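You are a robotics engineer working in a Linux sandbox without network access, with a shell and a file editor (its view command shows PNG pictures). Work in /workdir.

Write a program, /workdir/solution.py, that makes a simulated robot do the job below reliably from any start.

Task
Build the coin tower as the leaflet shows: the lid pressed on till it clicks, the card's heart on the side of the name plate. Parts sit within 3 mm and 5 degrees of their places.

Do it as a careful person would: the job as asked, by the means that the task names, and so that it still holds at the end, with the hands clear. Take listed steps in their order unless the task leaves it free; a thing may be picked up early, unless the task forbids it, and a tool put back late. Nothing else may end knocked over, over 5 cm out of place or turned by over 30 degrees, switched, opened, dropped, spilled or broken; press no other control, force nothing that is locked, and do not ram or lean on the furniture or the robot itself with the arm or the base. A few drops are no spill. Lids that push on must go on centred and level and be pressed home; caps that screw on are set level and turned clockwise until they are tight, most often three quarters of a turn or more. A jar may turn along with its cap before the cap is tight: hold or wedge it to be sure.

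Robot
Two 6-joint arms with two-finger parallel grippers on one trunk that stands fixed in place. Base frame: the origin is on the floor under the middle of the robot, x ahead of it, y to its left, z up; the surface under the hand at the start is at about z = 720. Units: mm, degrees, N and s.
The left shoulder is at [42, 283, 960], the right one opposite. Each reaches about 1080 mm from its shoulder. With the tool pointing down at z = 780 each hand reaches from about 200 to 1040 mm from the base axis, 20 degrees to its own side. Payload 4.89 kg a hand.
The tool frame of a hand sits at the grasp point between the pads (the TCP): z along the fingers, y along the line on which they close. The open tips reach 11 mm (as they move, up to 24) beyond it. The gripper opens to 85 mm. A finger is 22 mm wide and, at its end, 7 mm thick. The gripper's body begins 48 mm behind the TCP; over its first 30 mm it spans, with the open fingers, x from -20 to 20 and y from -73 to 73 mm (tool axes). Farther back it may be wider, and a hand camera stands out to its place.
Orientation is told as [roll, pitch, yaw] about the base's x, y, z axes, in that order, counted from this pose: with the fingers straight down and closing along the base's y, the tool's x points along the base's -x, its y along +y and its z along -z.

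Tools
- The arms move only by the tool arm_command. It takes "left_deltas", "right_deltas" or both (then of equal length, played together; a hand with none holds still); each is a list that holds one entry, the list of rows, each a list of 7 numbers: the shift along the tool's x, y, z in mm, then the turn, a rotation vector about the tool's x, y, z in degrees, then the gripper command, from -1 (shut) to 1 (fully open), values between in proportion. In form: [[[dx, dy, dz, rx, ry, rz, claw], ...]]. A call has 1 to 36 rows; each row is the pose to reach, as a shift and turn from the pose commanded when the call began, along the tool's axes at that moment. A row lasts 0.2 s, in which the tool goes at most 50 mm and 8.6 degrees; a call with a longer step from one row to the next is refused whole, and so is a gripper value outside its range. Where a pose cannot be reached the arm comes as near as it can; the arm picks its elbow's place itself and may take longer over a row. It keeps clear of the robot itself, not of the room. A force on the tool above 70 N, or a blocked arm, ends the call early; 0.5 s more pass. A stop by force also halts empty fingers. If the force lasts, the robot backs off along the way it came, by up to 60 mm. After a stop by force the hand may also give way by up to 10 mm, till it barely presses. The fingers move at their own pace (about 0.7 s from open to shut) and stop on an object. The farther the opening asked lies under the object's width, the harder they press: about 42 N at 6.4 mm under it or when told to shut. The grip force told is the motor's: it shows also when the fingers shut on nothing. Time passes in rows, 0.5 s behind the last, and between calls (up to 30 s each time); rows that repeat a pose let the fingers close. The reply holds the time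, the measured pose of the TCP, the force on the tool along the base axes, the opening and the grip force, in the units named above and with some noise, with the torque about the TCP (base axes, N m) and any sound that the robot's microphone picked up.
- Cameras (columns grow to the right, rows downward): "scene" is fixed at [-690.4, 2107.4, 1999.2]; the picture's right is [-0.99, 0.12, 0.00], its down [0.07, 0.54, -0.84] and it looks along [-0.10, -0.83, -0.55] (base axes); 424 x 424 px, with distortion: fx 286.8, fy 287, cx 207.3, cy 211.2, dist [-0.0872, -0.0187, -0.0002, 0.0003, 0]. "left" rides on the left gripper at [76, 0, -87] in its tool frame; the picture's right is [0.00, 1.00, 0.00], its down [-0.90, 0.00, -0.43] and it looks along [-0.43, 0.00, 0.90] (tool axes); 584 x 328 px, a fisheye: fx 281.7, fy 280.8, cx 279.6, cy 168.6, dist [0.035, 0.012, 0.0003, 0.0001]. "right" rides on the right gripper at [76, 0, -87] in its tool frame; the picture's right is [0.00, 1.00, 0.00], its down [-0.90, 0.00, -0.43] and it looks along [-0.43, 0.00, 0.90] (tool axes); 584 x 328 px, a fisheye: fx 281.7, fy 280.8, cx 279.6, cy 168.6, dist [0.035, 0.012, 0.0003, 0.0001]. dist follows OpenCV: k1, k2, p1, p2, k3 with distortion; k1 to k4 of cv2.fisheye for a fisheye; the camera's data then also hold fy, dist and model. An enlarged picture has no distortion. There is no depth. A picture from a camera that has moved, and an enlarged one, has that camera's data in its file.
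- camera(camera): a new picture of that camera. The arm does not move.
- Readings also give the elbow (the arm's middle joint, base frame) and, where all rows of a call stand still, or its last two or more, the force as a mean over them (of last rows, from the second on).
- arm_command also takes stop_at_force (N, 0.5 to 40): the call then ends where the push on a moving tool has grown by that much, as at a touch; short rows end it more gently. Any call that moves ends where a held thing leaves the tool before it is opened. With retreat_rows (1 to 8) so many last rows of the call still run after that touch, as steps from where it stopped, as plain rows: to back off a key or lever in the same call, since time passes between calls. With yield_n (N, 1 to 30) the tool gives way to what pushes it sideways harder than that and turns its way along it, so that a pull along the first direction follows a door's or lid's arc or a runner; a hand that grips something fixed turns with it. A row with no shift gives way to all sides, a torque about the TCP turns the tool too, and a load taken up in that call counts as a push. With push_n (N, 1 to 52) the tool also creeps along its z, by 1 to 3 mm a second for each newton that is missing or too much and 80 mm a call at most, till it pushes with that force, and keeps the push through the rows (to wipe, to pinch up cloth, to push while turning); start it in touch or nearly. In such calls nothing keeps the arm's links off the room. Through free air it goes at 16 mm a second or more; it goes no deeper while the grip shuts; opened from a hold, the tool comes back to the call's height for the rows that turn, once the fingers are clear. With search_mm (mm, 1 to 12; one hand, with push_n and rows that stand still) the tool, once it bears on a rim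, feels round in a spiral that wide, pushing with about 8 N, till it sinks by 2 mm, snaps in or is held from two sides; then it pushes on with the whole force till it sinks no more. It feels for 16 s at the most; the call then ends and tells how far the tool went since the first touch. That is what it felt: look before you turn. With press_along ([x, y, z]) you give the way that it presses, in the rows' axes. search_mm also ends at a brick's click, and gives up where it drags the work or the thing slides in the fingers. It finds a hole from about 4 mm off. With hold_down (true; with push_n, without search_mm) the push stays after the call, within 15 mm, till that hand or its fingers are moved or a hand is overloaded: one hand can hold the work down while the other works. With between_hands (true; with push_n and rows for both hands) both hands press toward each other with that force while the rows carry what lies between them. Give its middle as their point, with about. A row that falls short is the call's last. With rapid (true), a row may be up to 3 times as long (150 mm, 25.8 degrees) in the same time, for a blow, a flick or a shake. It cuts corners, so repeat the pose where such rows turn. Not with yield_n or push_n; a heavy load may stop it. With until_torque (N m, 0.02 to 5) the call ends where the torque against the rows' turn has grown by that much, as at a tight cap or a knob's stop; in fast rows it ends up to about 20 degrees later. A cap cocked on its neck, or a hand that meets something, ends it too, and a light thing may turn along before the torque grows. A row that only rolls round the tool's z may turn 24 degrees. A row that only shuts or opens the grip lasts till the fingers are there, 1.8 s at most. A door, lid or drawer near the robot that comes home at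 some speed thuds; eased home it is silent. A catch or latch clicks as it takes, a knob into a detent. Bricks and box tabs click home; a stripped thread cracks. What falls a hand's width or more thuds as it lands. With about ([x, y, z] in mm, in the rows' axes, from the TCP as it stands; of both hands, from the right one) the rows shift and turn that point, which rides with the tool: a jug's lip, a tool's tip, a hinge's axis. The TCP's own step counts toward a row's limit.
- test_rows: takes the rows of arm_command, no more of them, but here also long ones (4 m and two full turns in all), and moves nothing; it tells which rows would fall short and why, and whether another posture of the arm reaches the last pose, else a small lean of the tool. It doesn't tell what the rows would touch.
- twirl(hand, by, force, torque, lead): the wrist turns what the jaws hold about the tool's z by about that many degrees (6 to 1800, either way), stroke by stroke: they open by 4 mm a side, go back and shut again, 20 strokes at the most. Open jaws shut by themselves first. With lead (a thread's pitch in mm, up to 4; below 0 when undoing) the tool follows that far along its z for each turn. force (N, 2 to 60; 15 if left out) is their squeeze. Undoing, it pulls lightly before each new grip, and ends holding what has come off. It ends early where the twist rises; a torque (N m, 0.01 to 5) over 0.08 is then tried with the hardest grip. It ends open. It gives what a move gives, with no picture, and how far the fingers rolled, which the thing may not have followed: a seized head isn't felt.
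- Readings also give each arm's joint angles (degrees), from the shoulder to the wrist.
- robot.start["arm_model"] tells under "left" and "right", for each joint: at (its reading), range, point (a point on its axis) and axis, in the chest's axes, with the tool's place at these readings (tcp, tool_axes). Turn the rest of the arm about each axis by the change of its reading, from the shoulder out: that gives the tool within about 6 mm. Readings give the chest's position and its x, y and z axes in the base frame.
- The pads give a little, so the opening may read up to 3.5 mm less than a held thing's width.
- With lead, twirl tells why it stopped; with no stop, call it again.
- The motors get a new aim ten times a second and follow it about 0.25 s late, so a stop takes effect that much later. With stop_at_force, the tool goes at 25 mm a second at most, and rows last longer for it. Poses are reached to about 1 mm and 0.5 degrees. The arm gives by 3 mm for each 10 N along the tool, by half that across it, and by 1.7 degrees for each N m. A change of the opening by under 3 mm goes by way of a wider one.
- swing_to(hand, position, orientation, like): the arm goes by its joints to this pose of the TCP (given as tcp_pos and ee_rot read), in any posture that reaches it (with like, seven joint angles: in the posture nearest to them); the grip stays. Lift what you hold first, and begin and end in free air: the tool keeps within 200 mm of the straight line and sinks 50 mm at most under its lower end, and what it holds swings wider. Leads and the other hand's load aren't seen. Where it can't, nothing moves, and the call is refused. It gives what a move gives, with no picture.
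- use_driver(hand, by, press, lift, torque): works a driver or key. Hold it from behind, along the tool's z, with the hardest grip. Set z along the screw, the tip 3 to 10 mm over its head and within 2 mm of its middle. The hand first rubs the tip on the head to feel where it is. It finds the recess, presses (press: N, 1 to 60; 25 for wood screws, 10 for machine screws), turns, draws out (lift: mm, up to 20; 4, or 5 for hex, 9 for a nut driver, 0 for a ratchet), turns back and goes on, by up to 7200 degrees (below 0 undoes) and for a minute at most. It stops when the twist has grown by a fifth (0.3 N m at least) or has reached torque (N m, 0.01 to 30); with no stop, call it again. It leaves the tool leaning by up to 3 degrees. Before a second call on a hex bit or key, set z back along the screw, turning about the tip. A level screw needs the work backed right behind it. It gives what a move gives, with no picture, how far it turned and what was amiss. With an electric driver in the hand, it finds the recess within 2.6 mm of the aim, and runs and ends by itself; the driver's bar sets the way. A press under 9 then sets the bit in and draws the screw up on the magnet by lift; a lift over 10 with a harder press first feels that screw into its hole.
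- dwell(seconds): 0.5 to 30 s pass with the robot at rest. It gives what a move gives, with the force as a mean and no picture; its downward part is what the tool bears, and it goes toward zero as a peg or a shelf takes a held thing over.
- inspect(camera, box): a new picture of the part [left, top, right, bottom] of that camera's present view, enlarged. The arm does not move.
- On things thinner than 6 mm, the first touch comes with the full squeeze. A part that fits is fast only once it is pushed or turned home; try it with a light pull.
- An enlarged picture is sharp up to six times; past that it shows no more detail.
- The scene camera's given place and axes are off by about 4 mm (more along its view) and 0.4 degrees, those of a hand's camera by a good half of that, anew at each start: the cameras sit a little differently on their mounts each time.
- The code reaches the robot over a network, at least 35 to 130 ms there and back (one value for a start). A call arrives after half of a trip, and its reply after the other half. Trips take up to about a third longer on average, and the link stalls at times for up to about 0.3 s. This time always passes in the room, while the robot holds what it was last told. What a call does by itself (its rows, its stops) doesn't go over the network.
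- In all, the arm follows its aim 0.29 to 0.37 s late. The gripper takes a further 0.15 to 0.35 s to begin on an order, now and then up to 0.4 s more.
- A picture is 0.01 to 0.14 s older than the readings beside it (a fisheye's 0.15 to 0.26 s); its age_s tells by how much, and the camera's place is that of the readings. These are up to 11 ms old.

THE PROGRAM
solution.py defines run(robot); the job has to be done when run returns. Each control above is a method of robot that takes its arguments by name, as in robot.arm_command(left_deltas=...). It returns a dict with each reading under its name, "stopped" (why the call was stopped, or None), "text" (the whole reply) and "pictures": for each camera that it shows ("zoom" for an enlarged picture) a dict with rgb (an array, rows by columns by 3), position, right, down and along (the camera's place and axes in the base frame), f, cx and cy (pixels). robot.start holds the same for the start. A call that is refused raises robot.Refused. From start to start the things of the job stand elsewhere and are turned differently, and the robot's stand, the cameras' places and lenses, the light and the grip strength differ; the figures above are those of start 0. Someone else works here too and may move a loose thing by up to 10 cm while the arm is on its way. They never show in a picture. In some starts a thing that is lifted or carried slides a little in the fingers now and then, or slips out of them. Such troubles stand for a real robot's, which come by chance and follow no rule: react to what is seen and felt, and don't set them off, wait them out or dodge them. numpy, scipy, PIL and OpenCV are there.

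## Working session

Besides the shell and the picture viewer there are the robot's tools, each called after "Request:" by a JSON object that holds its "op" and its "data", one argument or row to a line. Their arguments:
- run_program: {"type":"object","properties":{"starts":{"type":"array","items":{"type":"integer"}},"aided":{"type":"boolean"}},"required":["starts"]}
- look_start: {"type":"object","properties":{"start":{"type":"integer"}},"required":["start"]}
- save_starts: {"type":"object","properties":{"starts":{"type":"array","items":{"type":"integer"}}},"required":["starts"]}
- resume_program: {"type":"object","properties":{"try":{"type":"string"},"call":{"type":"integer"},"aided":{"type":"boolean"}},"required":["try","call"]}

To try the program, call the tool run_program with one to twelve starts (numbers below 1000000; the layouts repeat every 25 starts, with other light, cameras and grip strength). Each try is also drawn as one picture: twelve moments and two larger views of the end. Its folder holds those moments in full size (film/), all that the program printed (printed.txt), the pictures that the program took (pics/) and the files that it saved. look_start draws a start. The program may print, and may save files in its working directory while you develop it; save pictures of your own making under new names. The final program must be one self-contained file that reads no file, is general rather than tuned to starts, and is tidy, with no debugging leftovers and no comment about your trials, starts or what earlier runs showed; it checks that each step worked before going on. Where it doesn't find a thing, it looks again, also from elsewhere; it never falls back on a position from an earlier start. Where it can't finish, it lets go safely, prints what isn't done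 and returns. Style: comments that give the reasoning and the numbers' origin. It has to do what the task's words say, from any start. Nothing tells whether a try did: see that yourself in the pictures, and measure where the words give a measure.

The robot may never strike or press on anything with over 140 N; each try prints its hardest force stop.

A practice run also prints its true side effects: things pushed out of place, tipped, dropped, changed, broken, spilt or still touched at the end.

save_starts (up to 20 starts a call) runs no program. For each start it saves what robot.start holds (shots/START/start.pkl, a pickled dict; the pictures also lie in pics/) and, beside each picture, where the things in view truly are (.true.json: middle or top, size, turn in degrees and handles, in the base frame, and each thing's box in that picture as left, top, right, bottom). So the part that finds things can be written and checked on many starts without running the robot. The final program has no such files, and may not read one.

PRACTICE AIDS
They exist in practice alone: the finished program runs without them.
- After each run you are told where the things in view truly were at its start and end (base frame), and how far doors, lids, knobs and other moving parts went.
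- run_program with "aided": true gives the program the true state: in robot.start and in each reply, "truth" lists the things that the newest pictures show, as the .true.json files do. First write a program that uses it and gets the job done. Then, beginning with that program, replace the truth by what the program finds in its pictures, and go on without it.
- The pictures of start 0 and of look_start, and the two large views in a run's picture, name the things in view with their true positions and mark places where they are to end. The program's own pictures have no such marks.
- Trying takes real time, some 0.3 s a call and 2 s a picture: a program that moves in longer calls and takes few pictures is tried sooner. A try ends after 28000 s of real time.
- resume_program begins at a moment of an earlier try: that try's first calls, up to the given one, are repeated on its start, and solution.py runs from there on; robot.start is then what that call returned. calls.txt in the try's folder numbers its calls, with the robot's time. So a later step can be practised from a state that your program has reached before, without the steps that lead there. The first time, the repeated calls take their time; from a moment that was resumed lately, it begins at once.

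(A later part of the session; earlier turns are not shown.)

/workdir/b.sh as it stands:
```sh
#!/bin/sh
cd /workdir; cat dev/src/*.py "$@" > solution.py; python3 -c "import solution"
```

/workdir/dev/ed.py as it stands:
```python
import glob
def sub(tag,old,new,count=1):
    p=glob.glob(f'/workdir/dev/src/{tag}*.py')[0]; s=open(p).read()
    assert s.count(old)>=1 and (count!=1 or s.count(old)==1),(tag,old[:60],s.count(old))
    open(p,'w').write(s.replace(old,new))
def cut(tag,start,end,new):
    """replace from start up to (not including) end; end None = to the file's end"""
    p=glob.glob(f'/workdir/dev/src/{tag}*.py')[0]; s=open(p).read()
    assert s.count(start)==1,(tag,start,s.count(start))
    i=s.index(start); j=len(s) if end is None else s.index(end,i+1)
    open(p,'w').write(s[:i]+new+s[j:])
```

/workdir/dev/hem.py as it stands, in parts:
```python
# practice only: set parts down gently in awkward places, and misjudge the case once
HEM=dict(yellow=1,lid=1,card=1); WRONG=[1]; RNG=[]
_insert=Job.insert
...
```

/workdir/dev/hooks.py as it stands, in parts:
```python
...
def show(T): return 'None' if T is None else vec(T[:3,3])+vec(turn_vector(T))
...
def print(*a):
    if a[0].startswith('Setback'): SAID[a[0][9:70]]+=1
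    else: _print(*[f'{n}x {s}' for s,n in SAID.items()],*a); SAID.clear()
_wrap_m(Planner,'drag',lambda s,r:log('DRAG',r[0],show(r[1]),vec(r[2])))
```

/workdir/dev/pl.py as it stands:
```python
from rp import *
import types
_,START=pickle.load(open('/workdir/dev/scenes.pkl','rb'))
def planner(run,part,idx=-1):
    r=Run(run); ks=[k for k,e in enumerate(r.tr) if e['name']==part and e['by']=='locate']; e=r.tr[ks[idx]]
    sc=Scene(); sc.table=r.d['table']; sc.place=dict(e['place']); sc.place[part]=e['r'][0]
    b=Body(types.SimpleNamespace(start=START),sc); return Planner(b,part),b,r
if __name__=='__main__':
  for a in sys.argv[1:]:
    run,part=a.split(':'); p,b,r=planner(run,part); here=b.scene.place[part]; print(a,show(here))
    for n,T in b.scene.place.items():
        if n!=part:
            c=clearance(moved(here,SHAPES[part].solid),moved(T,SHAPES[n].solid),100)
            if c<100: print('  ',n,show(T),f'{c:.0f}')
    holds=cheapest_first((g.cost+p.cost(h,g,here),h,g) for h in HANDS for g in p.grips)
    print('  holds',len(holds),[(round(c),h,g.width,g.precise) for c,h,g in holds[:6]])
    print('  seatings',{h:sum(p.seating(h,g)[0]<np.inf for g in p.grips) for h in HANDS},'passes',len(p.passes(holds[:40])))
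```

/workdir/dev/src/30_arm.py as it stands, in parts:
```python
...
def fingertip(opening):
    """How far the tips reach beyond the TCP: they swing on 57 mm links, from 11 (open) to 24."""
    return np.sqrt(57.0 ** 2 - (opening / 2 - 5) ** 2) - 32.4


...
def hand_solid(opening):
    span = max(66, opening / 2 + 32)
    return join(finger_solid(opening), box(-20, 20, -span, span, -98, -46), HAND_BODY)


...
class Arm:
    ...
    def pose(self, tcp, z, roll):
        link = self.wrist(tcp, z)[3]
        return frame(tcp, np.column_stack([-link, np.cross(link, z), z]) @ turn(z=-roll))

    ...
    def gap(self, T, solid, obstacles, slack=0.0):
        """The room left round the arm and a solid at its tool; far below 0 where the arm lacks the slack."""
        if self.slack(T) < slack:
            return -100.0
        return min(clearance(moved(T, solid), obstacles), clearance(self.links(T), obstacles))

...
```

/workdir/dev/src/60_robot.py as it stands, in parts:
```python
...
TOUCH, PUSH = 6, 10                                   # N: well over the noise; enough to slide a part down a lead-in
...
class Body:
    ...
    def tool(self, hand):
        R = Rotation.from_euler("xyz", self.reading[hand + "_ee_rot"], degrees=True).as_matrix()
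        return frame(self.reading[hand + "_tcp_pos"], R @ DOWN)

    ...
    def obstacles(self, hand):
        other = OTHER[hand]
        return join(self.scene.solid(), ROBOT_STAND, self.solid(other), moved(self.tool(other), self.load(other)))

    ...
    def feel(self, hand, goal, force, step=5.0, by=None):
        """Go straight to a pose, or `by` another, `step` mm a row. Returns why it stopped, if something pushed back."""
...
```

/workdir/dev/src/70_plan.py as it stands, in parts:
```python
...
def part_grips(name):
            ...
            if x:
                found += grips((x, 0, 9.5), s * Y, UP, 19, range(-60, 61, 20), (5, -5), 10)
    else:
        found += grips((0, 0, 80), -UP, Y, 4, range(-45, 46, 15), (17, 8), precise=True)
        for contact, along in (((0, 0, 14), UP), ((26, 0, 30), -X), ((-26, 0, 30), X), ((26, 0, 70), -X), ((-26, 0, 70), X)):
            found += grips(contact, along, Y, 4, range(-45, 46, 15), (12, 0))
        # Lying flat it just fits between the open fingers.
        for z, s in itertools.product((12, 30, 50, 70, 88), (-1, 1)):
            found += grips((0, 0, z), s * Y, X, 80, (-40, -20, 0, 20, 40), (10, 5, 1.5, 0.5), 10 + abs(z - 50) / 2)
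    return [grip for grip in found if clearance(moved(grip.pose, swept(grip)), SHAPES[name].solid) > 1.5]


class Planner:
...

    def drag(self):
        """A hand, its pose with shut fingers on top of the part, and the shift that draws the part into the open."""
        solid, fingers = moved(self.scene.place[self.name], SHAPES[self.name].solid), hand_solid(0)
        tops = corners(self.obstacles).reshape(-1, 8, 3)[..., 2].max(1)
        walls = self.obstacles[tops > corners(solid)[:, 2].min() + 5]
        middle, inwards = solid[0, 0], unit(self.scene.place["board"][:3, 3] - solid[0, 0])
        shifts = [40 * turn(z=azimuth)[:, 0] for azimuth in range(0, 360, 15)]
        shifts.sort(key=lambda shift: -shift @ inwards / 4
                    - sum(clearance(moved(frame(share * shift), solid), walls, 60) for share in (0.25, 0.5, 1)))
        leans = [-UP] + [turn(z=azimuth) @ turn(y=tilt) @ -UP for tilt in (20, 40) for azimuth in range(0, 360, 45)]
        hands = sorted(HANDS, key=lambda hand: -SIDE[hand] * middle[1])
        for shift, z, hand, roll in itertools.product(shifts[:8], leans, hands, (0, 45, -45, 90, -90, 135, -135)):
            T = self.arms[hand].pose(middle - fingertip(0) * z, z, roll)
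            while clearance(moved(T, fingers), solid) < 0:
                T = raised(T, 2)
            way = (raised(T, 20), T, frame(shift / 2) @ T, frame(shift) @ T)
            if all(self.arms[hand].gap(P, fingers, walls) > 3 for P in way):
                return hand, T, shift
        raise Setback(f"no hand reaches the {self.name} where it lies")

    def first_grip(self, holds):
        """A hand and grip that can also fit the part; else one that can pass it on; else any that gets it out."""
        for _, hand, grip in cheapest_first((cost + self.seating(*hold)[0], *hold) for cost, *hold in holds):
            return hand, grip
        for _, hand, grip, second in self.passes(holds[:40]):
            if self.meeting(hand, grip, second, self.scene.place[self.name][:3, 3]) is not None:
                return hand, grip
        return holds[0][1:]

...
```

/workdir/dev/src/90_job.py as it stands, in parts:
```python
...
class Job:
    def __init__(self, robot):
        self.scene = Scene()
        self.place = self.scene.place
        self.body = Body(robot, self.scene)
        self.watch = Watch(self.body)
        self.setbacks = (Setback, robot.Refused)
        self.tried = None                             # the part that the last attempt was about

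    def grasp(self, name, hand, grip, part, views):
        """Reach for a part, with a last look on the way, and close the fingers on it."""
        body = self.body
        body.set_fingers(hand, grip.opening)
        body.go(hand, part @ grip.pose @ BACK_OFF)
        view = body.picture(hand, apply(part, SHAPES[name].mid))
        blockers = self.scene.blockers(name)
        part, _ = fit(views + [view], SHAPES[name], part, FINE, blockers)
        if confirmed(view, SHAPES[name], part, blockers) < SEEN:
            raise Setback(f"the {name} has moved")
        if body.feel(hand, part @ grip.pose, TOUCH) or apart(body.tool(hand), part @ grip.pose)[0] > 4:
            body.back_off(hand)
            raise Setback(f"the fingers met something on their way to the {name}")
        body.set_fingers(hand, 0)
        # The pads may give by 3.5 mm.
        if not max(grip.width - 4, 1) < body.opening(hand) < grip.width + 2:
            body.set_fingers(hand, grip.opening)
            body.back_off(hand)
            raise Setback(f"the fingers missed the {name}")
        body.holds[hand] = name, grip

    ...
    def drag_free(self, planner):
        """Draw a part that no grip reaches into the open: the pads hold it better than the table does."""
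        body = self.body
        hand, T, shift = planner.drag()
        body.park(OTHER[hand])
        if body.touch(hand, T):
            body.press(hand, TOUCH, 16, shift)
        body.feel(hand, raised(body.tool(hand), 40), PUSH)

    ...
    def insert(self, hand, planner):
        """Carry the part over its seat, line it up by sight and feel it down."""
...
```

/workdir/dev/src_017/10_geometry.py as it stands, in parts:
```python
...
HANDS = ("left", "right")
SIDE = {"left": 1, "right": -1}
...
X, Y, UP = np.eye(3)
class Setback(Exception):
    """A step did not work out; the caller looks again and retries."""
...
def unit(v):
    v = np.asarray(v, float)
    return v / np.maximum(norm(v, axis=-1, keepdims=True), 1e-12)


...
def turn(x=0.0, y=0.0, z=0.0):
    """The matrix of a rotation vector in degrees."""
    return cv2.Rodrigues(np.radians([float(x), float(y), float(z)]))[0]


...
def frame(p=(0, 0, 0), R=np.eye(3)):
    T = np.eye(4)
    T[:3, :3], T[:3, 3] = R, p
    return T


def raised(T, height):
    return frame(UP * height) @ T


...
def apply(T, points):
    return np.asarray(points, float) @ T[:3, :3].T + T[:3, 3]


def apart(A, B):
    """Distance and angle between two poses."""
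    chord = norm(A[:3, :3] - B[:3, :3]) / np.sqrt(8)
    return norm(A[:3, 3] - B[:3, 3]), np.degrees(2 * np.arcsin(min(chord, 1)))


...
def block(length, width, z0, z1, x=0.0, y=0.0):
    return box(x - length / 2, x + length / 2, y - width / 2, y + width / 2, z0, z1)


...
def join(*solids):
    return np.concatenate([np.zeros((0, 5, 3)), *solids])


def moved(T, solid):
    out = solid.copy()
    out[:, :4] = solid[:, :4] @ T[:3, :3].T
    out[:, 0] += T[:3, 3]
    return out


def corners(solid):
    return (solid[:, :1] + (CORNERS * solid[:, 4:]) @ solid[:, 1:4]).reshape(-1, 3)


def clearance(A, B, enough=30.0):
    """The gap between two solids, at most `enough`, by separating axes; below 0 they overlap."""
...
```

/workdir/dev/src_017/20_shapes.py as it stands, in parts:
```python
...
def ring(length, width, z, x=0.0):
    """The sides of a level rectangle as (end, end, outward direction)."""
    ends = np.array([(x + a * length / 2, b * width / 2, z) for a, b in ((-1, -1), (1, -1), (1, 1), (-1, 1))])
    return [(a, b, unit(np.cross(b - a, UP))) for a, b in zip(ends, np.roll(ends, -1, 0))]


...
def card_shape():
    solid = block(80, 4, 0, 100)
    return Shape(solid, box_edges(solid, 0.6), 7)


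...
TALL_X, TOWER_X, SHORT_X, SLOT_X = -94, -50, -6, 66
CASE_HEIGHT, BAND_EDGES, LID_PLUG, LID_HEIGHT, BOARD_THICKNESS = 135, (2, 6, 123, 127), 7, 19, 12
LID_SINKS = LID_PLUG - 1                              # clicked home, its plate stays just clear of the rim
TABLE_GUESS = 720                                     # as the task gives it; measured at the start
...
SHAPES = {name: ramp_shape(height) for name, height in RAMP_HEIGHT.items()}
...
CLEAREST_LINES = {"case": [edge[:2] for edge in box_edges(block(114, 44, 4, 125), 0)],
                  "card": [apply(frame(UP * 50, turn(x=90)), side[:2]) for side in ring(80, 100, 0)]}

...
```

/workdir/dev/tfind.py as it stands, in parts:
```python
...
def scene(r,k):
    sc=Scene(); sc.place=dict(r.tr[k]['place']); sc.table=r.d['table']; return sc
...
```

Request:
{"op": "run_program", "data": {
  "starts": [109,115,112,113]
}}

```text
start 109: the program ran to its end; ended at 1535 s after 486 calls; force stops 0; side effects: none; picture: runs/020_start109/film.png
truly, at the start (base frame, mm): red coin ramp middle [501.0, 17.0, 742.0], turned -65.0 degrees; yellow coin ramp middle [497.0, -329.0, 735.0], turned -62.0 degrees; blue coin ramp middle [722.0, 130.0, 762.0], turned -55.0 degrees; clear case middle [535.0, 337.0, 742.0], turned -169.0 degrees; heart card middle [700.0, -295.0, 782.0], turned -84.0 degrees; slotted lid middle [732.0, -54.0, 741.0], turned 143.0 degrees; coin tower base middle [605.0, -60.0, 798.0], turned -90.0 degrees; grey job board middle [670.0, -60.0, 736.0], turned -90.0 degrees
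truly, at the end (base frame, mm): red coin ramp middle [602.0, 9.0, 784.0], turned -91.0 degrees; yellow coin ramp middle [600.0, -35.0, 799.0], turned 89.0 degrees; blue coin ramp middle [601.0, 9.0, 837.0], turned -91.0 degrees; clear case middle [600.0, -14.0, 821.0], turned -91.0 degrees; heart card middle [599.0, -129.0, 804.0], turned -91.0 degrees; slotted lid middle [601.0, -14.0, 893.0], turned 89.0 degrees
truly, parts that move: brown mailer left outer wall turns from 90 (shut) to 0 (open) degrees: -0 at the start, -0 to -0 on the way, -0 at the end; brown mailer left inner wall turns from 90 (shut) to 0 (open) degrees: 0 at the start, 0 to 0 on the way, 0 at the end
1x the yellow had to be drawn into the open first. 1x the case does not go in. 1x the lid had to be drawn into the open first. 1x hem. 1x the card had to be drawn into the open first. The coin tower is built.
red pass yel blu pass 7.1 6.8 7.4 7.1 pass cas lid pass car cpu 117

start 115: the program ran to its end; ended at 1495 s after 511 calls; force stops 0; side effects: none; picture: runs/020_start115/film.png
truly, at the start (base frame, mm): red coin ramp middle [527.0, 117.0, 754.0], turned -162.0 degrees; yellow coin ramp middle [427.0, -243.0, 750.0], turned 115.0 degrees; blue coin ramp middle [687.0, 100.0, 762.0], turned -19.0 degrees; clear case middle [399.0, 213.0, 742.0], turned -89.0 degrees; heart card middle [650.0, -295.0, 782.0], turned -84.0 degrees; slotted lid middle [672.0, -169.0, 741.0], turned 96.0 degrees; grey job board middle [620.0, -60.0, 736.0], turned -90.0 degrees; coin tower base middle [555.0, -60.0, 798.0], turned -90.0 degrees; coin tower leaflet middle [888.0, 44.0, 853.0], turned -92.0 degrees
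truly, at the end (base frame, mm): red coin ramp middle [556.0, 13.0, 784.0], turned -91.0 degrees; yellow coin ramp middle [555.0, -31.0, 799.0], turned 89.0 degrees; blue coin ramp middle [556.0, 13.0, 837.0], turned -91.0 degrees; clear case middle [555.0, -8.0, 821.0], turned -92.0 degrees; heart card middle [552.0, -124.0, 804.0], turned -91.0 degrees; slotted lid middle [555.0, -9.0, 893.0], turned 88.0 degrees
truly, parts that move: brown mailer left lid wing turns from 90 (shut) to 0 (open) degrees: 0 at the start, 0 to 0 on the way, 0 at the end; brown mailer left outer wall turns from 90 (shut) to 0 (open) degrees: -0 at the start, -0 to -0 on the way, -0 at the end; brown mailer left inner wall turns from 90 (shut) to 0 (open) degrees: 0 at the start, 0 to 0 on the way, 0 at the end
1x the red slipped out of the fingers. 1x the yellow had to be drawn into the open first. 1x the case slipped out of the fingers. 1x the lid had to be drawn into the open first. 1x the lid slipped out of the fingers. 1x hem. 1x the card had to be drawn into the open first. 1x the fingers missed the card. The coin tower is built.
red pass yel 54.4 blu pass pass cas lid pass car cpu 115

start 112: the program ran to its end; ended at 1448 s after 475 calls; force stops 0; side effects: none; picture: runs/020_start112/film.png
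truly, at the start (base frame, mm): red coin ramp middle [558.0, 245.0, 754.0], turned 169.0 degrees; yellow coin ramp middle [506.0, -168.0, 757.0], turned -76.0 degrees; blue coin ramp middle [763.0, 112.0, 762.0], turned -173.0 degrees; clear case middle [734.0, 353.0, 799.0], turned -147.0 degrees; heart card middle [700.0, -145.0, 782.0], turned -84.0 degrees; slotted lid middle [755.0, -1.0, 741.0], turned -111.0 degrees; coin tower base middle [605.0, 90.0, 798.0], turned -90.0 degrees; grey job board middle [670.0, 90.0, 736.0], turned -90.0 degrees; coin tower leaflet middle [930.0, 181.0, 853.0], turned -86.0 degrees
truly, at the end (base frame, mm): red coin ramp middle [605.0, 162.0, 784.0], turned -90.0 degrees; yellow coin ramp middle [605.0, 118.0, 799.0], turned 90.0 degrees; blue coin ramp middle [605.0, 161.0, 837.0], turned -89.0 degrees; clear case middle [605.0, 139.0, 821.0], turned 90.0 degrees; heart card middle [508.0, 0.0, 730.0], turned 0.0 degrees; slotted lid middle [605.0, 139.0, 893.0], turned -90.0 degrees
truly, parts that move: brown mailer right inner wall turns from 90 (shut) to 0 (open) degrees: 0 at the start, 0 to 0 on the way, 0 at the end; brown mailer right outer wall turns from 90 (shut) to 0 (open) degrees: -0 at the start, -0 to -0 on the way, -0 at the end; brown mailer right front ear turns from 90 (shut) to 0 (open) degrees: -0 at the start, -0 to -0 on the way, -0 at the end; brown mailer back wall turns from 90 (shut) to 0 (open) degrees: -0 at the start, -0 to -0 on the way, -0 at the end; brown mailer front wall turns from 90 (shut) to 0 (open) degrees: 0 at the start, 0 to 0 on the way, 0 at the end; brown mailer left lid wing turns from 90 (shut) to 0 (open) degrees: 0 at the start, 0 to 0 on the way, 0 at the end
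1x the yellow had to be drawn into the open first. 1x the lid had to be drawn into the open first. 1x hem. 9x the card had to be drawn into the open first. Not done: card not fitted.
red yel blu cas lid cpu 110

start 113: the program ran to its end; ended at 1224 s after 408 calls; force stops 0; side effects: none; picture: runs/020_start113/film.png
truly, at the start (base frame, mm): red coin ramp middle [681.0, 211.0, 754.0], turned 77.0 degrees; yellow coin ramp middle [649.0, -338.0, 769.0], turned 69.0 degrees; blue coin ramp middle [479.0, 226.0, 762.0], turned -18.0 degrees; clear case middle [379.0, -26.0, 787.0], turned 111.0 degrees; heart card middle [600.0, -295.0, 782.0], turned -84.0 degrees; slotted lid middle [626.0, -101.0, 741.0], turned -84.0 degrees; coin tower leaflet middle [831.0, -64.0, 853.0], turned -92.0 degrees; grey job board middle [570.0, -60.0, 736.0], turned -90.0 degrees; coin tower base middle [505.0, -60.0, 798.0], turned -90.0 degrees
truly, at the end (base frame, mm): red coin ramp middle [514.0, 15.0, 784.0], turned -87.0 degrees; yellow coin ramp middle [517.0, -29.0, 799.0], turned 93.0 degrees; blue coin ramp middle [513.0, 15.0, 837.0], turned -89.0 degrees; clear case middle [515.0, -6.0, 821.0], turned -86.0 degrees; heart card middle [522.0, -122.0, 804.0], turned -87.0 degrees; slotted lid middle [515.0, -6.0, 893.0], turned -86.0 degrees
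truly, parts that move: brown mailer left outer wall turns from 90 (shut) to 0 (open) degrees: -0 at the start, -0 to -0 on the way, -0 at the end; brown mailer left inner wall turns from 90 (shut) to 0 (open) degrees: 0 at the start, 0 to 0 on the way, 0 at the end
1x the yellow had to be drawn into the open first. 1x the lid had to be drawn into the open first. 1x hem. 1x the card had to be drawn into the open first. 1x the fingers missed the card. The coin tower is built.
red yel 54.6 blu[1.2 2.5] cas pass lid pass 12.9 car cpu 88
```

```bash
cd /workdir; for s in 112 115 113; do echo == $s; awk '/SETBACK hem/{f=1} f' runs/020_start$s/log.txt | grep -E 'locate|DRAG|press|touch:feel|PLAN|grasp:(feel|set)|SETBACK the f' | cut -c1-150 | head -17; done; echo; grep -hE 'locate:find (yellow|lid)|DRAG|drag_free:press' runs/020_start11[23]/log.txt | grep -A2 -B1 DRAG | cut -c1-120 | head -9
```

```text
== 112
863 #91 locate:find card v114-115 0.79 [509.0 -49.0 730.2][-12.2 122.1 121.7] d [0.2 -0.9 -0.5][-0.7 -0.0 0.4] 1s
863 DRAG left [508.5 1.0 760.3][47.2 173.7 0.0] [-40.0 0.0 0.0]
876   touch:feel l  w0.0 F[0.3 0.5 1.1] row 15 (left hand): FORCE
880   drag_free:press l  w0.0 F[0.5 0.2 1.4] 
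924 #94 locate:find card v122-123 0.76 [508.0 -49.3 730.3][-11.6 122.0 121.5] d [0.1 0.5 99.3][-0.6 -179.9 1.3] 1s
924 DRAG left [507.9 0.7 760.5][47.3 173.7 0.0] [-40.0 0.0 0.0]
936   touch:feel l  w0.1 F[0.1 0.0 0.7] row 15 (left hand): FORCE
940   drag_free:press l  w0.1 F[0.5 0.2 1.0] 
1012 #97 locate:find card v130-131 0.79 [507.7 50.4 730.1][89.6 -8.5 8.4] d [0.7 -1.6 99.3][1.2 -179.9 -0.4] 1s
1012 DRAG left [507.7 0.4 760.6][47.4 173.7 0.0] [-40.0 0.0 0.0]
1025   touch:feel l  w0.0 F[0.0 -0.9 1.2] row 15 (left hand): FORCE
1029   drag_free:press l  w0.0 F[1.3 -1.0 0.5] 
1066 #100 locate:find card v138-139 0.85 [508.2 50.4 729.5][89.3 -8.4 8.2] d [-0.2 -0.0 99.0][0.8 -180.0 1.2] 1s
1066 DRAG left [508.0 0.4 760.2][47.3 173.7 0.0] [-40.0 0.0 0.0]
1080   touch:feel l  w0.0 F[0.2 0.9 0.9] row 15 (left hand): FORCE
1084   drag_free:press l  w0.0 F[1.2 -0.7 2.3] 
1135 #103 locate:find card v146-147 0.80 [508.0 50.6 729.9][89.6 -8.3 8.1] d [-0.1 0.1 99.9][-1.1 179.9 -1.0] 1s
== 115
1223 #124 locate:find card v153-154 0.82 [640.5 -199.7 734.0][3.5 126.2 125.7] d [0.6 -1.0 100.4][-0.2 -179.9 -1.1] 1s
1223 DRAG right [643.0 -149.7 762.2][20.1 -178.9 -0.0] [40.0 0.0 0.0]
1236   touch:feel r  w0.3 F[0.1 0.4 0.1] row 15 (right hand): FORCE
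1240   drag_free:press r  w0.3 F[-2.0 0.5 5.6] 
1288 #127 locate:find card v161-162 0.86 [675.9 -200.1 733.9][3.1 125.9 125.6] d [0.1 -0.9 99.4][1.5 -179.8 -0.8] 1s
1288 PLAN card right w80 [0.0 12.1 50.0][69.3 69.3 -69.3] -
1296   grasp:feel r  w85.2 F[0.4 0.2 0.3] 
1299   grasp:set_fingers r  w15.1 F[-4.0 -1.3 22.2] 
1302   grasp:set_fingers r  w85.3 F[-0.2 0.1 0.2] 
1305 SETBACK the fingers missed the card grasp < pick < install
1341 #132 locate:find card v170-171 0.83 [675.8 -99.3 733.7][89.9 -2.2 -2.3] d [-0.1 -1.2 -0.7][-0.2 0.0 1.0] 1s
1341 PLAN card right w80 [0.0 12.1 50.0][69.3 69.3 -69.3] -
1357   grasp:feel r  w85.3 F[-0.2 0.5 -0.1] 
1358   grasp:set_fingers r  w80.2 F[0.3 -0.1 1.3] 
1396   grasp:set_fingers l  w24.1 F[0.2 0.2 -0.0] 
1413   grasp:feel l  w24.1 F[0.2 0.2 0.2] 
1415   grasp:set_fingers l  w3.9 F[-0.2 0.6 -0.3] 
== 113
921 #94 locate:find card v118-119 0.83 [611.9 -136.6 734.1][-89.8 -2.7 3.3] d [0.1 1.7 -0.7][1.4 -0.0 0.2] 1s
921 DRAG right [608.6 -86.7 762.6][30.1 -177.5 -0.0] [38.6 10.4 0.0]
934   touch:feel r  w0.1 F[0.2 0.3 0.7] row 15 (right hand): FORCE
938   drag_free:press r  w0.1 F[-1.1 -0.5 5.1] 
978 #97 locate:find card v126-127 0.81 [648.9 -125.8 733.8][-89.6 -3.1 3.0] d [-0.8 0.3 -0.2][0.1 0.0 -0.9] 1s
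978 PLAN card left w80 [0.0 -12.1 50.0][-69.3 69.3 69.3] -
998   grasp:feel l  w85.0 F[1.0 0.6 -0.6] 
999   grasp:set_fingers l  w51.5 F[-1.7 0.3 6.2] 
1003   grasp:set_fingers l  w85.1 F[-0.1 -0.1 0.3] 
1007 SETBACK the fingers missed the card grasp < pick < install
1073 #102 locate:find card v135-136 0.79 [687.9 -125.5 733.5][-89.4 -2.6 2.3] d [-0.5 2.0 -0.6][1.3 -0.1 -0.4] 1s
1073 PLAN card left w80 [0.0 -12.1 88.0][-69.3 -69.3 -69.3] -
1089   grasp:feel l  w85.1 F[0.6 -0.6 0.1] 
1091   grasp:set_fingers l  w80.1 F[-0.1 0.2 1.0] 
1128   grasp:set_fingers r  w24.4 F[0.1 0.1 -0.1] 
1135   grasp:feel r  w24.4 F[0.1 0.1 0.2] 
1137   grasp:set_fingers r  w4.0 F[-0.1 0.6 0.9] 

204 #29 locate:find yellow v29-30 0.88 [500.9 -146.4 720.2][0.2 0.0 -76.4] d [-1.4 1.7 0.9][0.8 1.2 1.1] 1s
204 DRAG right [500.8 -146.5 820.1][26.4 -178.1 -0.0] [-38.6 10.4 0.0]
221   drag_free:press r  w0.1 F[1.5 -0.7 4.9] 
289 #36 locate:find yellow v37-38 0.89 [463.7 -136.5 720.2][0.1 0.0 -76.6] d [-0.4 0.8 -0.4][0.4 0.7 -0.1] 1s
625 #72 locate:find lid v82-83 0.84 [754.7 -1.9 731.7][0.1 0.0 -110.7] d [-0.6 -0.4 0.2][0.2 0.3 0.0] 1s
625 DRAG right [754.7 -1.9 777.0][33.6 -176.8 -0.0] [-10.4 38.6 0.0]
641   drag_free:press r  w0.0 F[1.0 -2.2 5.9] 
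682 #76 locate:find lid v90-91 0.78 [745.2 35.4 731.2][0.4 0.5 -110.4] d [0.3 0.0 -0.7][0.1 0.7 0.4] 1s
863 DRAG left [508.5 1.0 760.3][47.2 173.7 0.0] [-40.0 0.0 0.0]
```

```bash
cd /workdir; for s in 113 115; do awk '/DONE yellow/{f=1} /DONE blue/{f=0} f' runs/020_start$s/log.txt | grep -vE 'take_stock|set_fingers|grasp' | cut -c1-170 | tail -12; done; grep -h 'rel.*search\|search:press' runs/018*/log.txt runs/020*/log.txt | grep -v 'w4[34]' | cut -c1-120; grep -h 'insert:search' runs/018*/log.txt | grep -v 'w4[34]' | cut -c1-120
```

```text
401 #51 confirmed blue [54] 0.95
409   lift_clear:feel l  w30.0 F[-1.1 0.6 -0.3] 
416 #52 confirmed blue [55] 0.89
419   insert:feel l rel[-0.5 0.3 67.5][0.0 -0.1 -0.0] w30.0 F[0.0 1.2 0.5] 
438 #53 measure_held:best_fit blue v56-60 0.69  d [-0.4 -1.1 -0.8][0.4 0.1 -0.1] 3s
438 #54 measure_tower:best_fit base v56-60 0.53  d [-0.3 -1.5 -0.1][0.0 0.0 0.0] 0s
444   lower:feel l rel[0.3 0.4 54.6][0.1 0.3 -0.2] w30.0 F[0.0 0.0 0.4] row 10 (left hand): FORCE
458   search:press l  w30.0 F[-0.1 -0.0 5.7] 
464   back_off:feel l  w49.8 F[-0.5 0.1 -0.8] 
490 #55 measure_tower:best_fit base v61-64 0.49  d [-3.7 13.3 -0.1][0.0 0.0 3.5] 0s
490 #56 in_place:best_fit blue v61-64 0.80  d [-2.7 7.4 0.8][-0.2 0.1 1.1] 0s
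490 MISFIT blue [1.2 2.5] True
516 #65 confirmed blue [67] 0.94
524   lift_clear:feel l  w29.7 F[0.1 -0.5 0.0] 
532 #66 confirmed blue [68] 0.93
535   insert:feel l rel[-2.2 0.5 67.0][0.2 0.2 -0.2] w29.7 F[0.3 0.3 -0.7] 
550 #67 measure_held:best_fit blue v69-73 0.69  d [0.6 0.2 0.2][-0.0 0.1 0.4] 3s
550 #68 measure_tower:best_fit base v69-73 0.66  d [-0.3 -0.1 -0.1][-0.0 -0.0 0.2] 0s
556   lower:feel l rel[0.1 -0.2 54.4][-0.2 0.2 0.5] w29.7 F[0.9 0.6 0.2] row 11 (left hand): FORCE
578   search:press l  w29.7 F[-0.3 0.7 6.1] 
584   back_off:feel l  w50.5 F[0.3 -0.1 0.5] 
607 #69 measure_tower:best_fit base v74-77 0.60  d [-1.8 -1.0 0.3][-0.0 0.0 -1.4] 0s
607 #70 in_place:best_fit blue v74-77 0.85  d [-1.6 1.5 0.8][-0.1 0.1 -0.8] 0s
607 MISFIT blue [0.6 0.6] True
458   search:press l  w30.0 F[-0.1 -0.0 5.7] 
1188   search:press r  w4.0 F[-0.3 -2.0 5.4] row 15 (right hand): it sank and bears again, or is held from two sides
578   search:press l  w29.7 F[-0.3 0.7 6.1] 
767   insert:search r rel[0.9 0.1 0.2][0.3 -0.0 0.2] w4.1 F[-0.5 -2.3 7.0] row 36 (right hand): it sank and bears again,
694   insert:search r rel[-0.2 -0.2 0.6][-0.1 -0.2 -0.2] w4.0 F[-0.7 -1.8 5.9] row 14 (right hand): it sank and bears ag
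814   insert:search r rel[1.2 -0.5 1.0][1.3 0.8 -0.5] w4.0 F[-1.3 -1.0 6.8] row 36 (right hand): it sank and bears again
418   insert:search l rel[0.1 0.6 20.1][0.1 0.2 0.1] w30.1 F[0.1 -0.0 -0.1] 
1115   insert:search r rel[0.4 0.3 1.1][0.4 1.2 0.4] w4.0 F[-0.9 -0.5 7.1] row 36 (right hand): it sank and bears again,
274   insert:search r rel[0.1 -0.8 0.8][-0.1 -0.4 -0.0] w30.1 F[-0.5 -1.1 4.0] row 36 (right hand): it sank and bears ag
```

```bash
cd /workdir/dev; cat > /tmp/e.py <<'E'
import sys; sys.path.insert(0,'/workdir/dev')
from ed import *
cut('70','    def drag(self):','    def first_grip(','''    def drag(self, share):
        """A hand, its pose with shut fingers on the part, and the shift that slides the part into the open.

        The share tells where the fingers come down: at 0 on its middle, at 1 on the ground just behind it.
        """
        solid, fingers = moved(self.scene.place[self.name], SHAPES[self.name].solid), hand_solid(0)
        middle, tips = solid[0, 0], corners(solid)
        higher = corners(self.obstacles)[:, 2].reshape(-1, 8).max(1) > tips[:, 2].min() + 5
        walls, beneath = self.obstacles[higher], join(solid, self.obstacles[~higher])

        def merit(shift):
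            room = sum(clearance(moved(frame(part * shift), solid), walls, 60) for part in (0.25, 0.5, 1))
            return room + shift @ unit(self.scene.place["board"][:3, 3] - middle) / 4     # away from the table's edge

        shifts = sorted((45 * turn(z=azimuth)[:, 0] for azimuth in range(0, 360, 15)), key=merit, reverse=True)
        leans = [-UP] + [turn(z=azimuth) @ turn(y=tilt) @ -UP for tilt in (20, 40) for azimuth in range(0, 360, 45)]
        hands = sorted(HANDS, key=lambda hand: -SIDE[hand] * middle[1])
        for shift, z, hand, roll in itertools.product(shifts[:13], leans, hands, (0, 45, -45, 90, -90, 135, -135)):
            spot = middle - share * unit(shift) * (np.max((middle - tips) @ unit(shift)) + 16)
            T = self.arms[hand].pose(np.append(spot[:2], self.scene.table) - fingertip(0) * z, z, roll)
            while clearance(moved(T, fingers), beneath) < 0:
                T = raised(T, 2)
            way = (raised(T, 20), T, frame(shift / 2) @ T, frame(shift) @ T)
            if all(self.arms[hand].gap(P, fingers, walls) > 3 for P in way):
                return hand, T, shift
        raise Setback(f"no hand reaches the {self.name} where it lies")

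''')
sub('90','planner.drag()','planner.drag(next(self.drag_spots))')
sub('90','''        self.tried = None ''','''        self.drag_spots = itertools.cycle((0, 1, 0.5))    # fingers may skid on a part, so each drag differs
        self.tried = None ''')
sub('90','''        if body.feel(hand, part @ grip.pose, TOUCH) or apart(body.tool(hand), part @ grip.pose)[0] > 4:
''','''        # A card that lies flat is too thin to leave room under the tips: they are to touch down as they close.
        goal = raised(part @ grip.pose, -2 if grip.width == CARD_WIDTH else 0)
        if body.feel(hand, goal, TOUCH) or apart(body.tool(hand), goal)[0] > 4:
''')
sub('20','block(80, 4, 0, 100)','block(CARD_WIDTH, 4, 0, 100)')
sub('20','ring(80, 100, 0)','ring(CARD_WIDTH, 100, 0)')
sub('20','CASE_HEIGHT, BAND_EDGES, LID_PLUG, LID_HEIGHT, BOARD_THICKNESS = 135, (2, 6, 123, 127), 7, 19, 12\n','CASE_HEIGHT, BAND_EDGES = 135, (2, 6, 123, 127)\nLID_PLUG, LID_HEIGHT, CARD_WIDTH, BOARD_THICKNESS = 7, 19, 80, 12\n')
sub('70','s * Y, X, 80,','s * Y, X, CARD_WIDTH,')
E
python3 /tmp/e.py; sed -i "s/'drag',lambda s,r:/'drag',lambda s,r,*a:/" hooks.py; cat > /tmp/a.py <<'E'
import sys; sys.path.insert(0,'/workdir/dev')
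from pl import *
for run,part,i in (('020_start112','card',-1),('020_start115','card',1),('020_start113','card',1),('018_start105','lid',2)):
    p,b,r=planner(run,part,i); print(run,show(b.scene.place[part]),apply(b.scene.place[part],SHAPES[part].centre))
    for sh in (0,1,.5):
        t=time.time()
        try: h,T,s=p.drag(sh); print(sh,h,show(T),s,round(time.time()-t,1))
        except Setback as e: print(sh,e,round(time.time()-t,1))
E
python3 /tmp/a.py
```

```text
020_start112 [508.1 -50.1 730.3] [ 90.1  10.6 179.9] [508.19  -0.06 730.26]
0 right [508.2  -0.1 760.2] [-180.     0.  -149.5] [-45.   0.   0.] 0.0
1 right [508.2 -66.1 744.2] [ 180.     0.  -155.3] [ 0. 45.  0.] 2.2
0.5 right [536.1  -0.1 764.2] [-180.     0.  -150.8] [-45.   0.   0.] 0.0
020_start115 [ 640.5 -199.7  734. ] [ 90.2  -0.3 177.1] [ 643.02 -149.73  733.85]
0 right [ 643.  -149.7  761.9] [-180.     0.  -167.2] [45.  0.  0.] 0.0
1 right [ 597.6 -217.3  760.2] [-170.9  -39.1  120.7] [31.82 31.82  0.  ] 1.7
0.5 left [ 613.8 -149.7  761.9] [-180.     0.  -171.1] [45.  0.  0.] 0.0
020_start113 [ 611.9 -136.6  734.1] [-89.8   0.4   3.8] [608.55 -86.67 734.2 ]
0 right [608.6 -86.7 761.9] [ 180.     0.  -160.8] [43.47 11.65  0.  ] 0.0
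1 right [ 588.8 -160.3  755.9] [ 180.    0. -167.] [11.65 43.47  0.  ] 3.0
0.5 left [592.9 -95.1 766.2] [-162.5  -36.6  152.2] [43.47 11.65  0.  ] 0.2
018_start105 [588.8   8.2 739.4] [179.8  -0.  -93.3] [588.72   8.21 729.89]
0 left [588.7   8.2 765.5] [-180.     0.   153.6] [-45.   0.   0.] 0.0
1 left [609.3 -68.6 743.5] [180.    0.  148.8] [-11.65  43.47   0.  ] 2.2
0.5 left [610.4   8.2 765.5] [180.    0.  154.4] [-45.   0.   0.] 0.0
```

```bash
cd /workdir; sed -i 's/HEM=dict(yellow=1,lid=1,card=1); WRONG=\[1\]/HEM=dict(card=1); WRONG=[]/' dev/hem.py; ./b.sh dev/hooks.py dev/hem.py; cd dev; python3 mock.py 3 card 5
```

```text
(no output)
```

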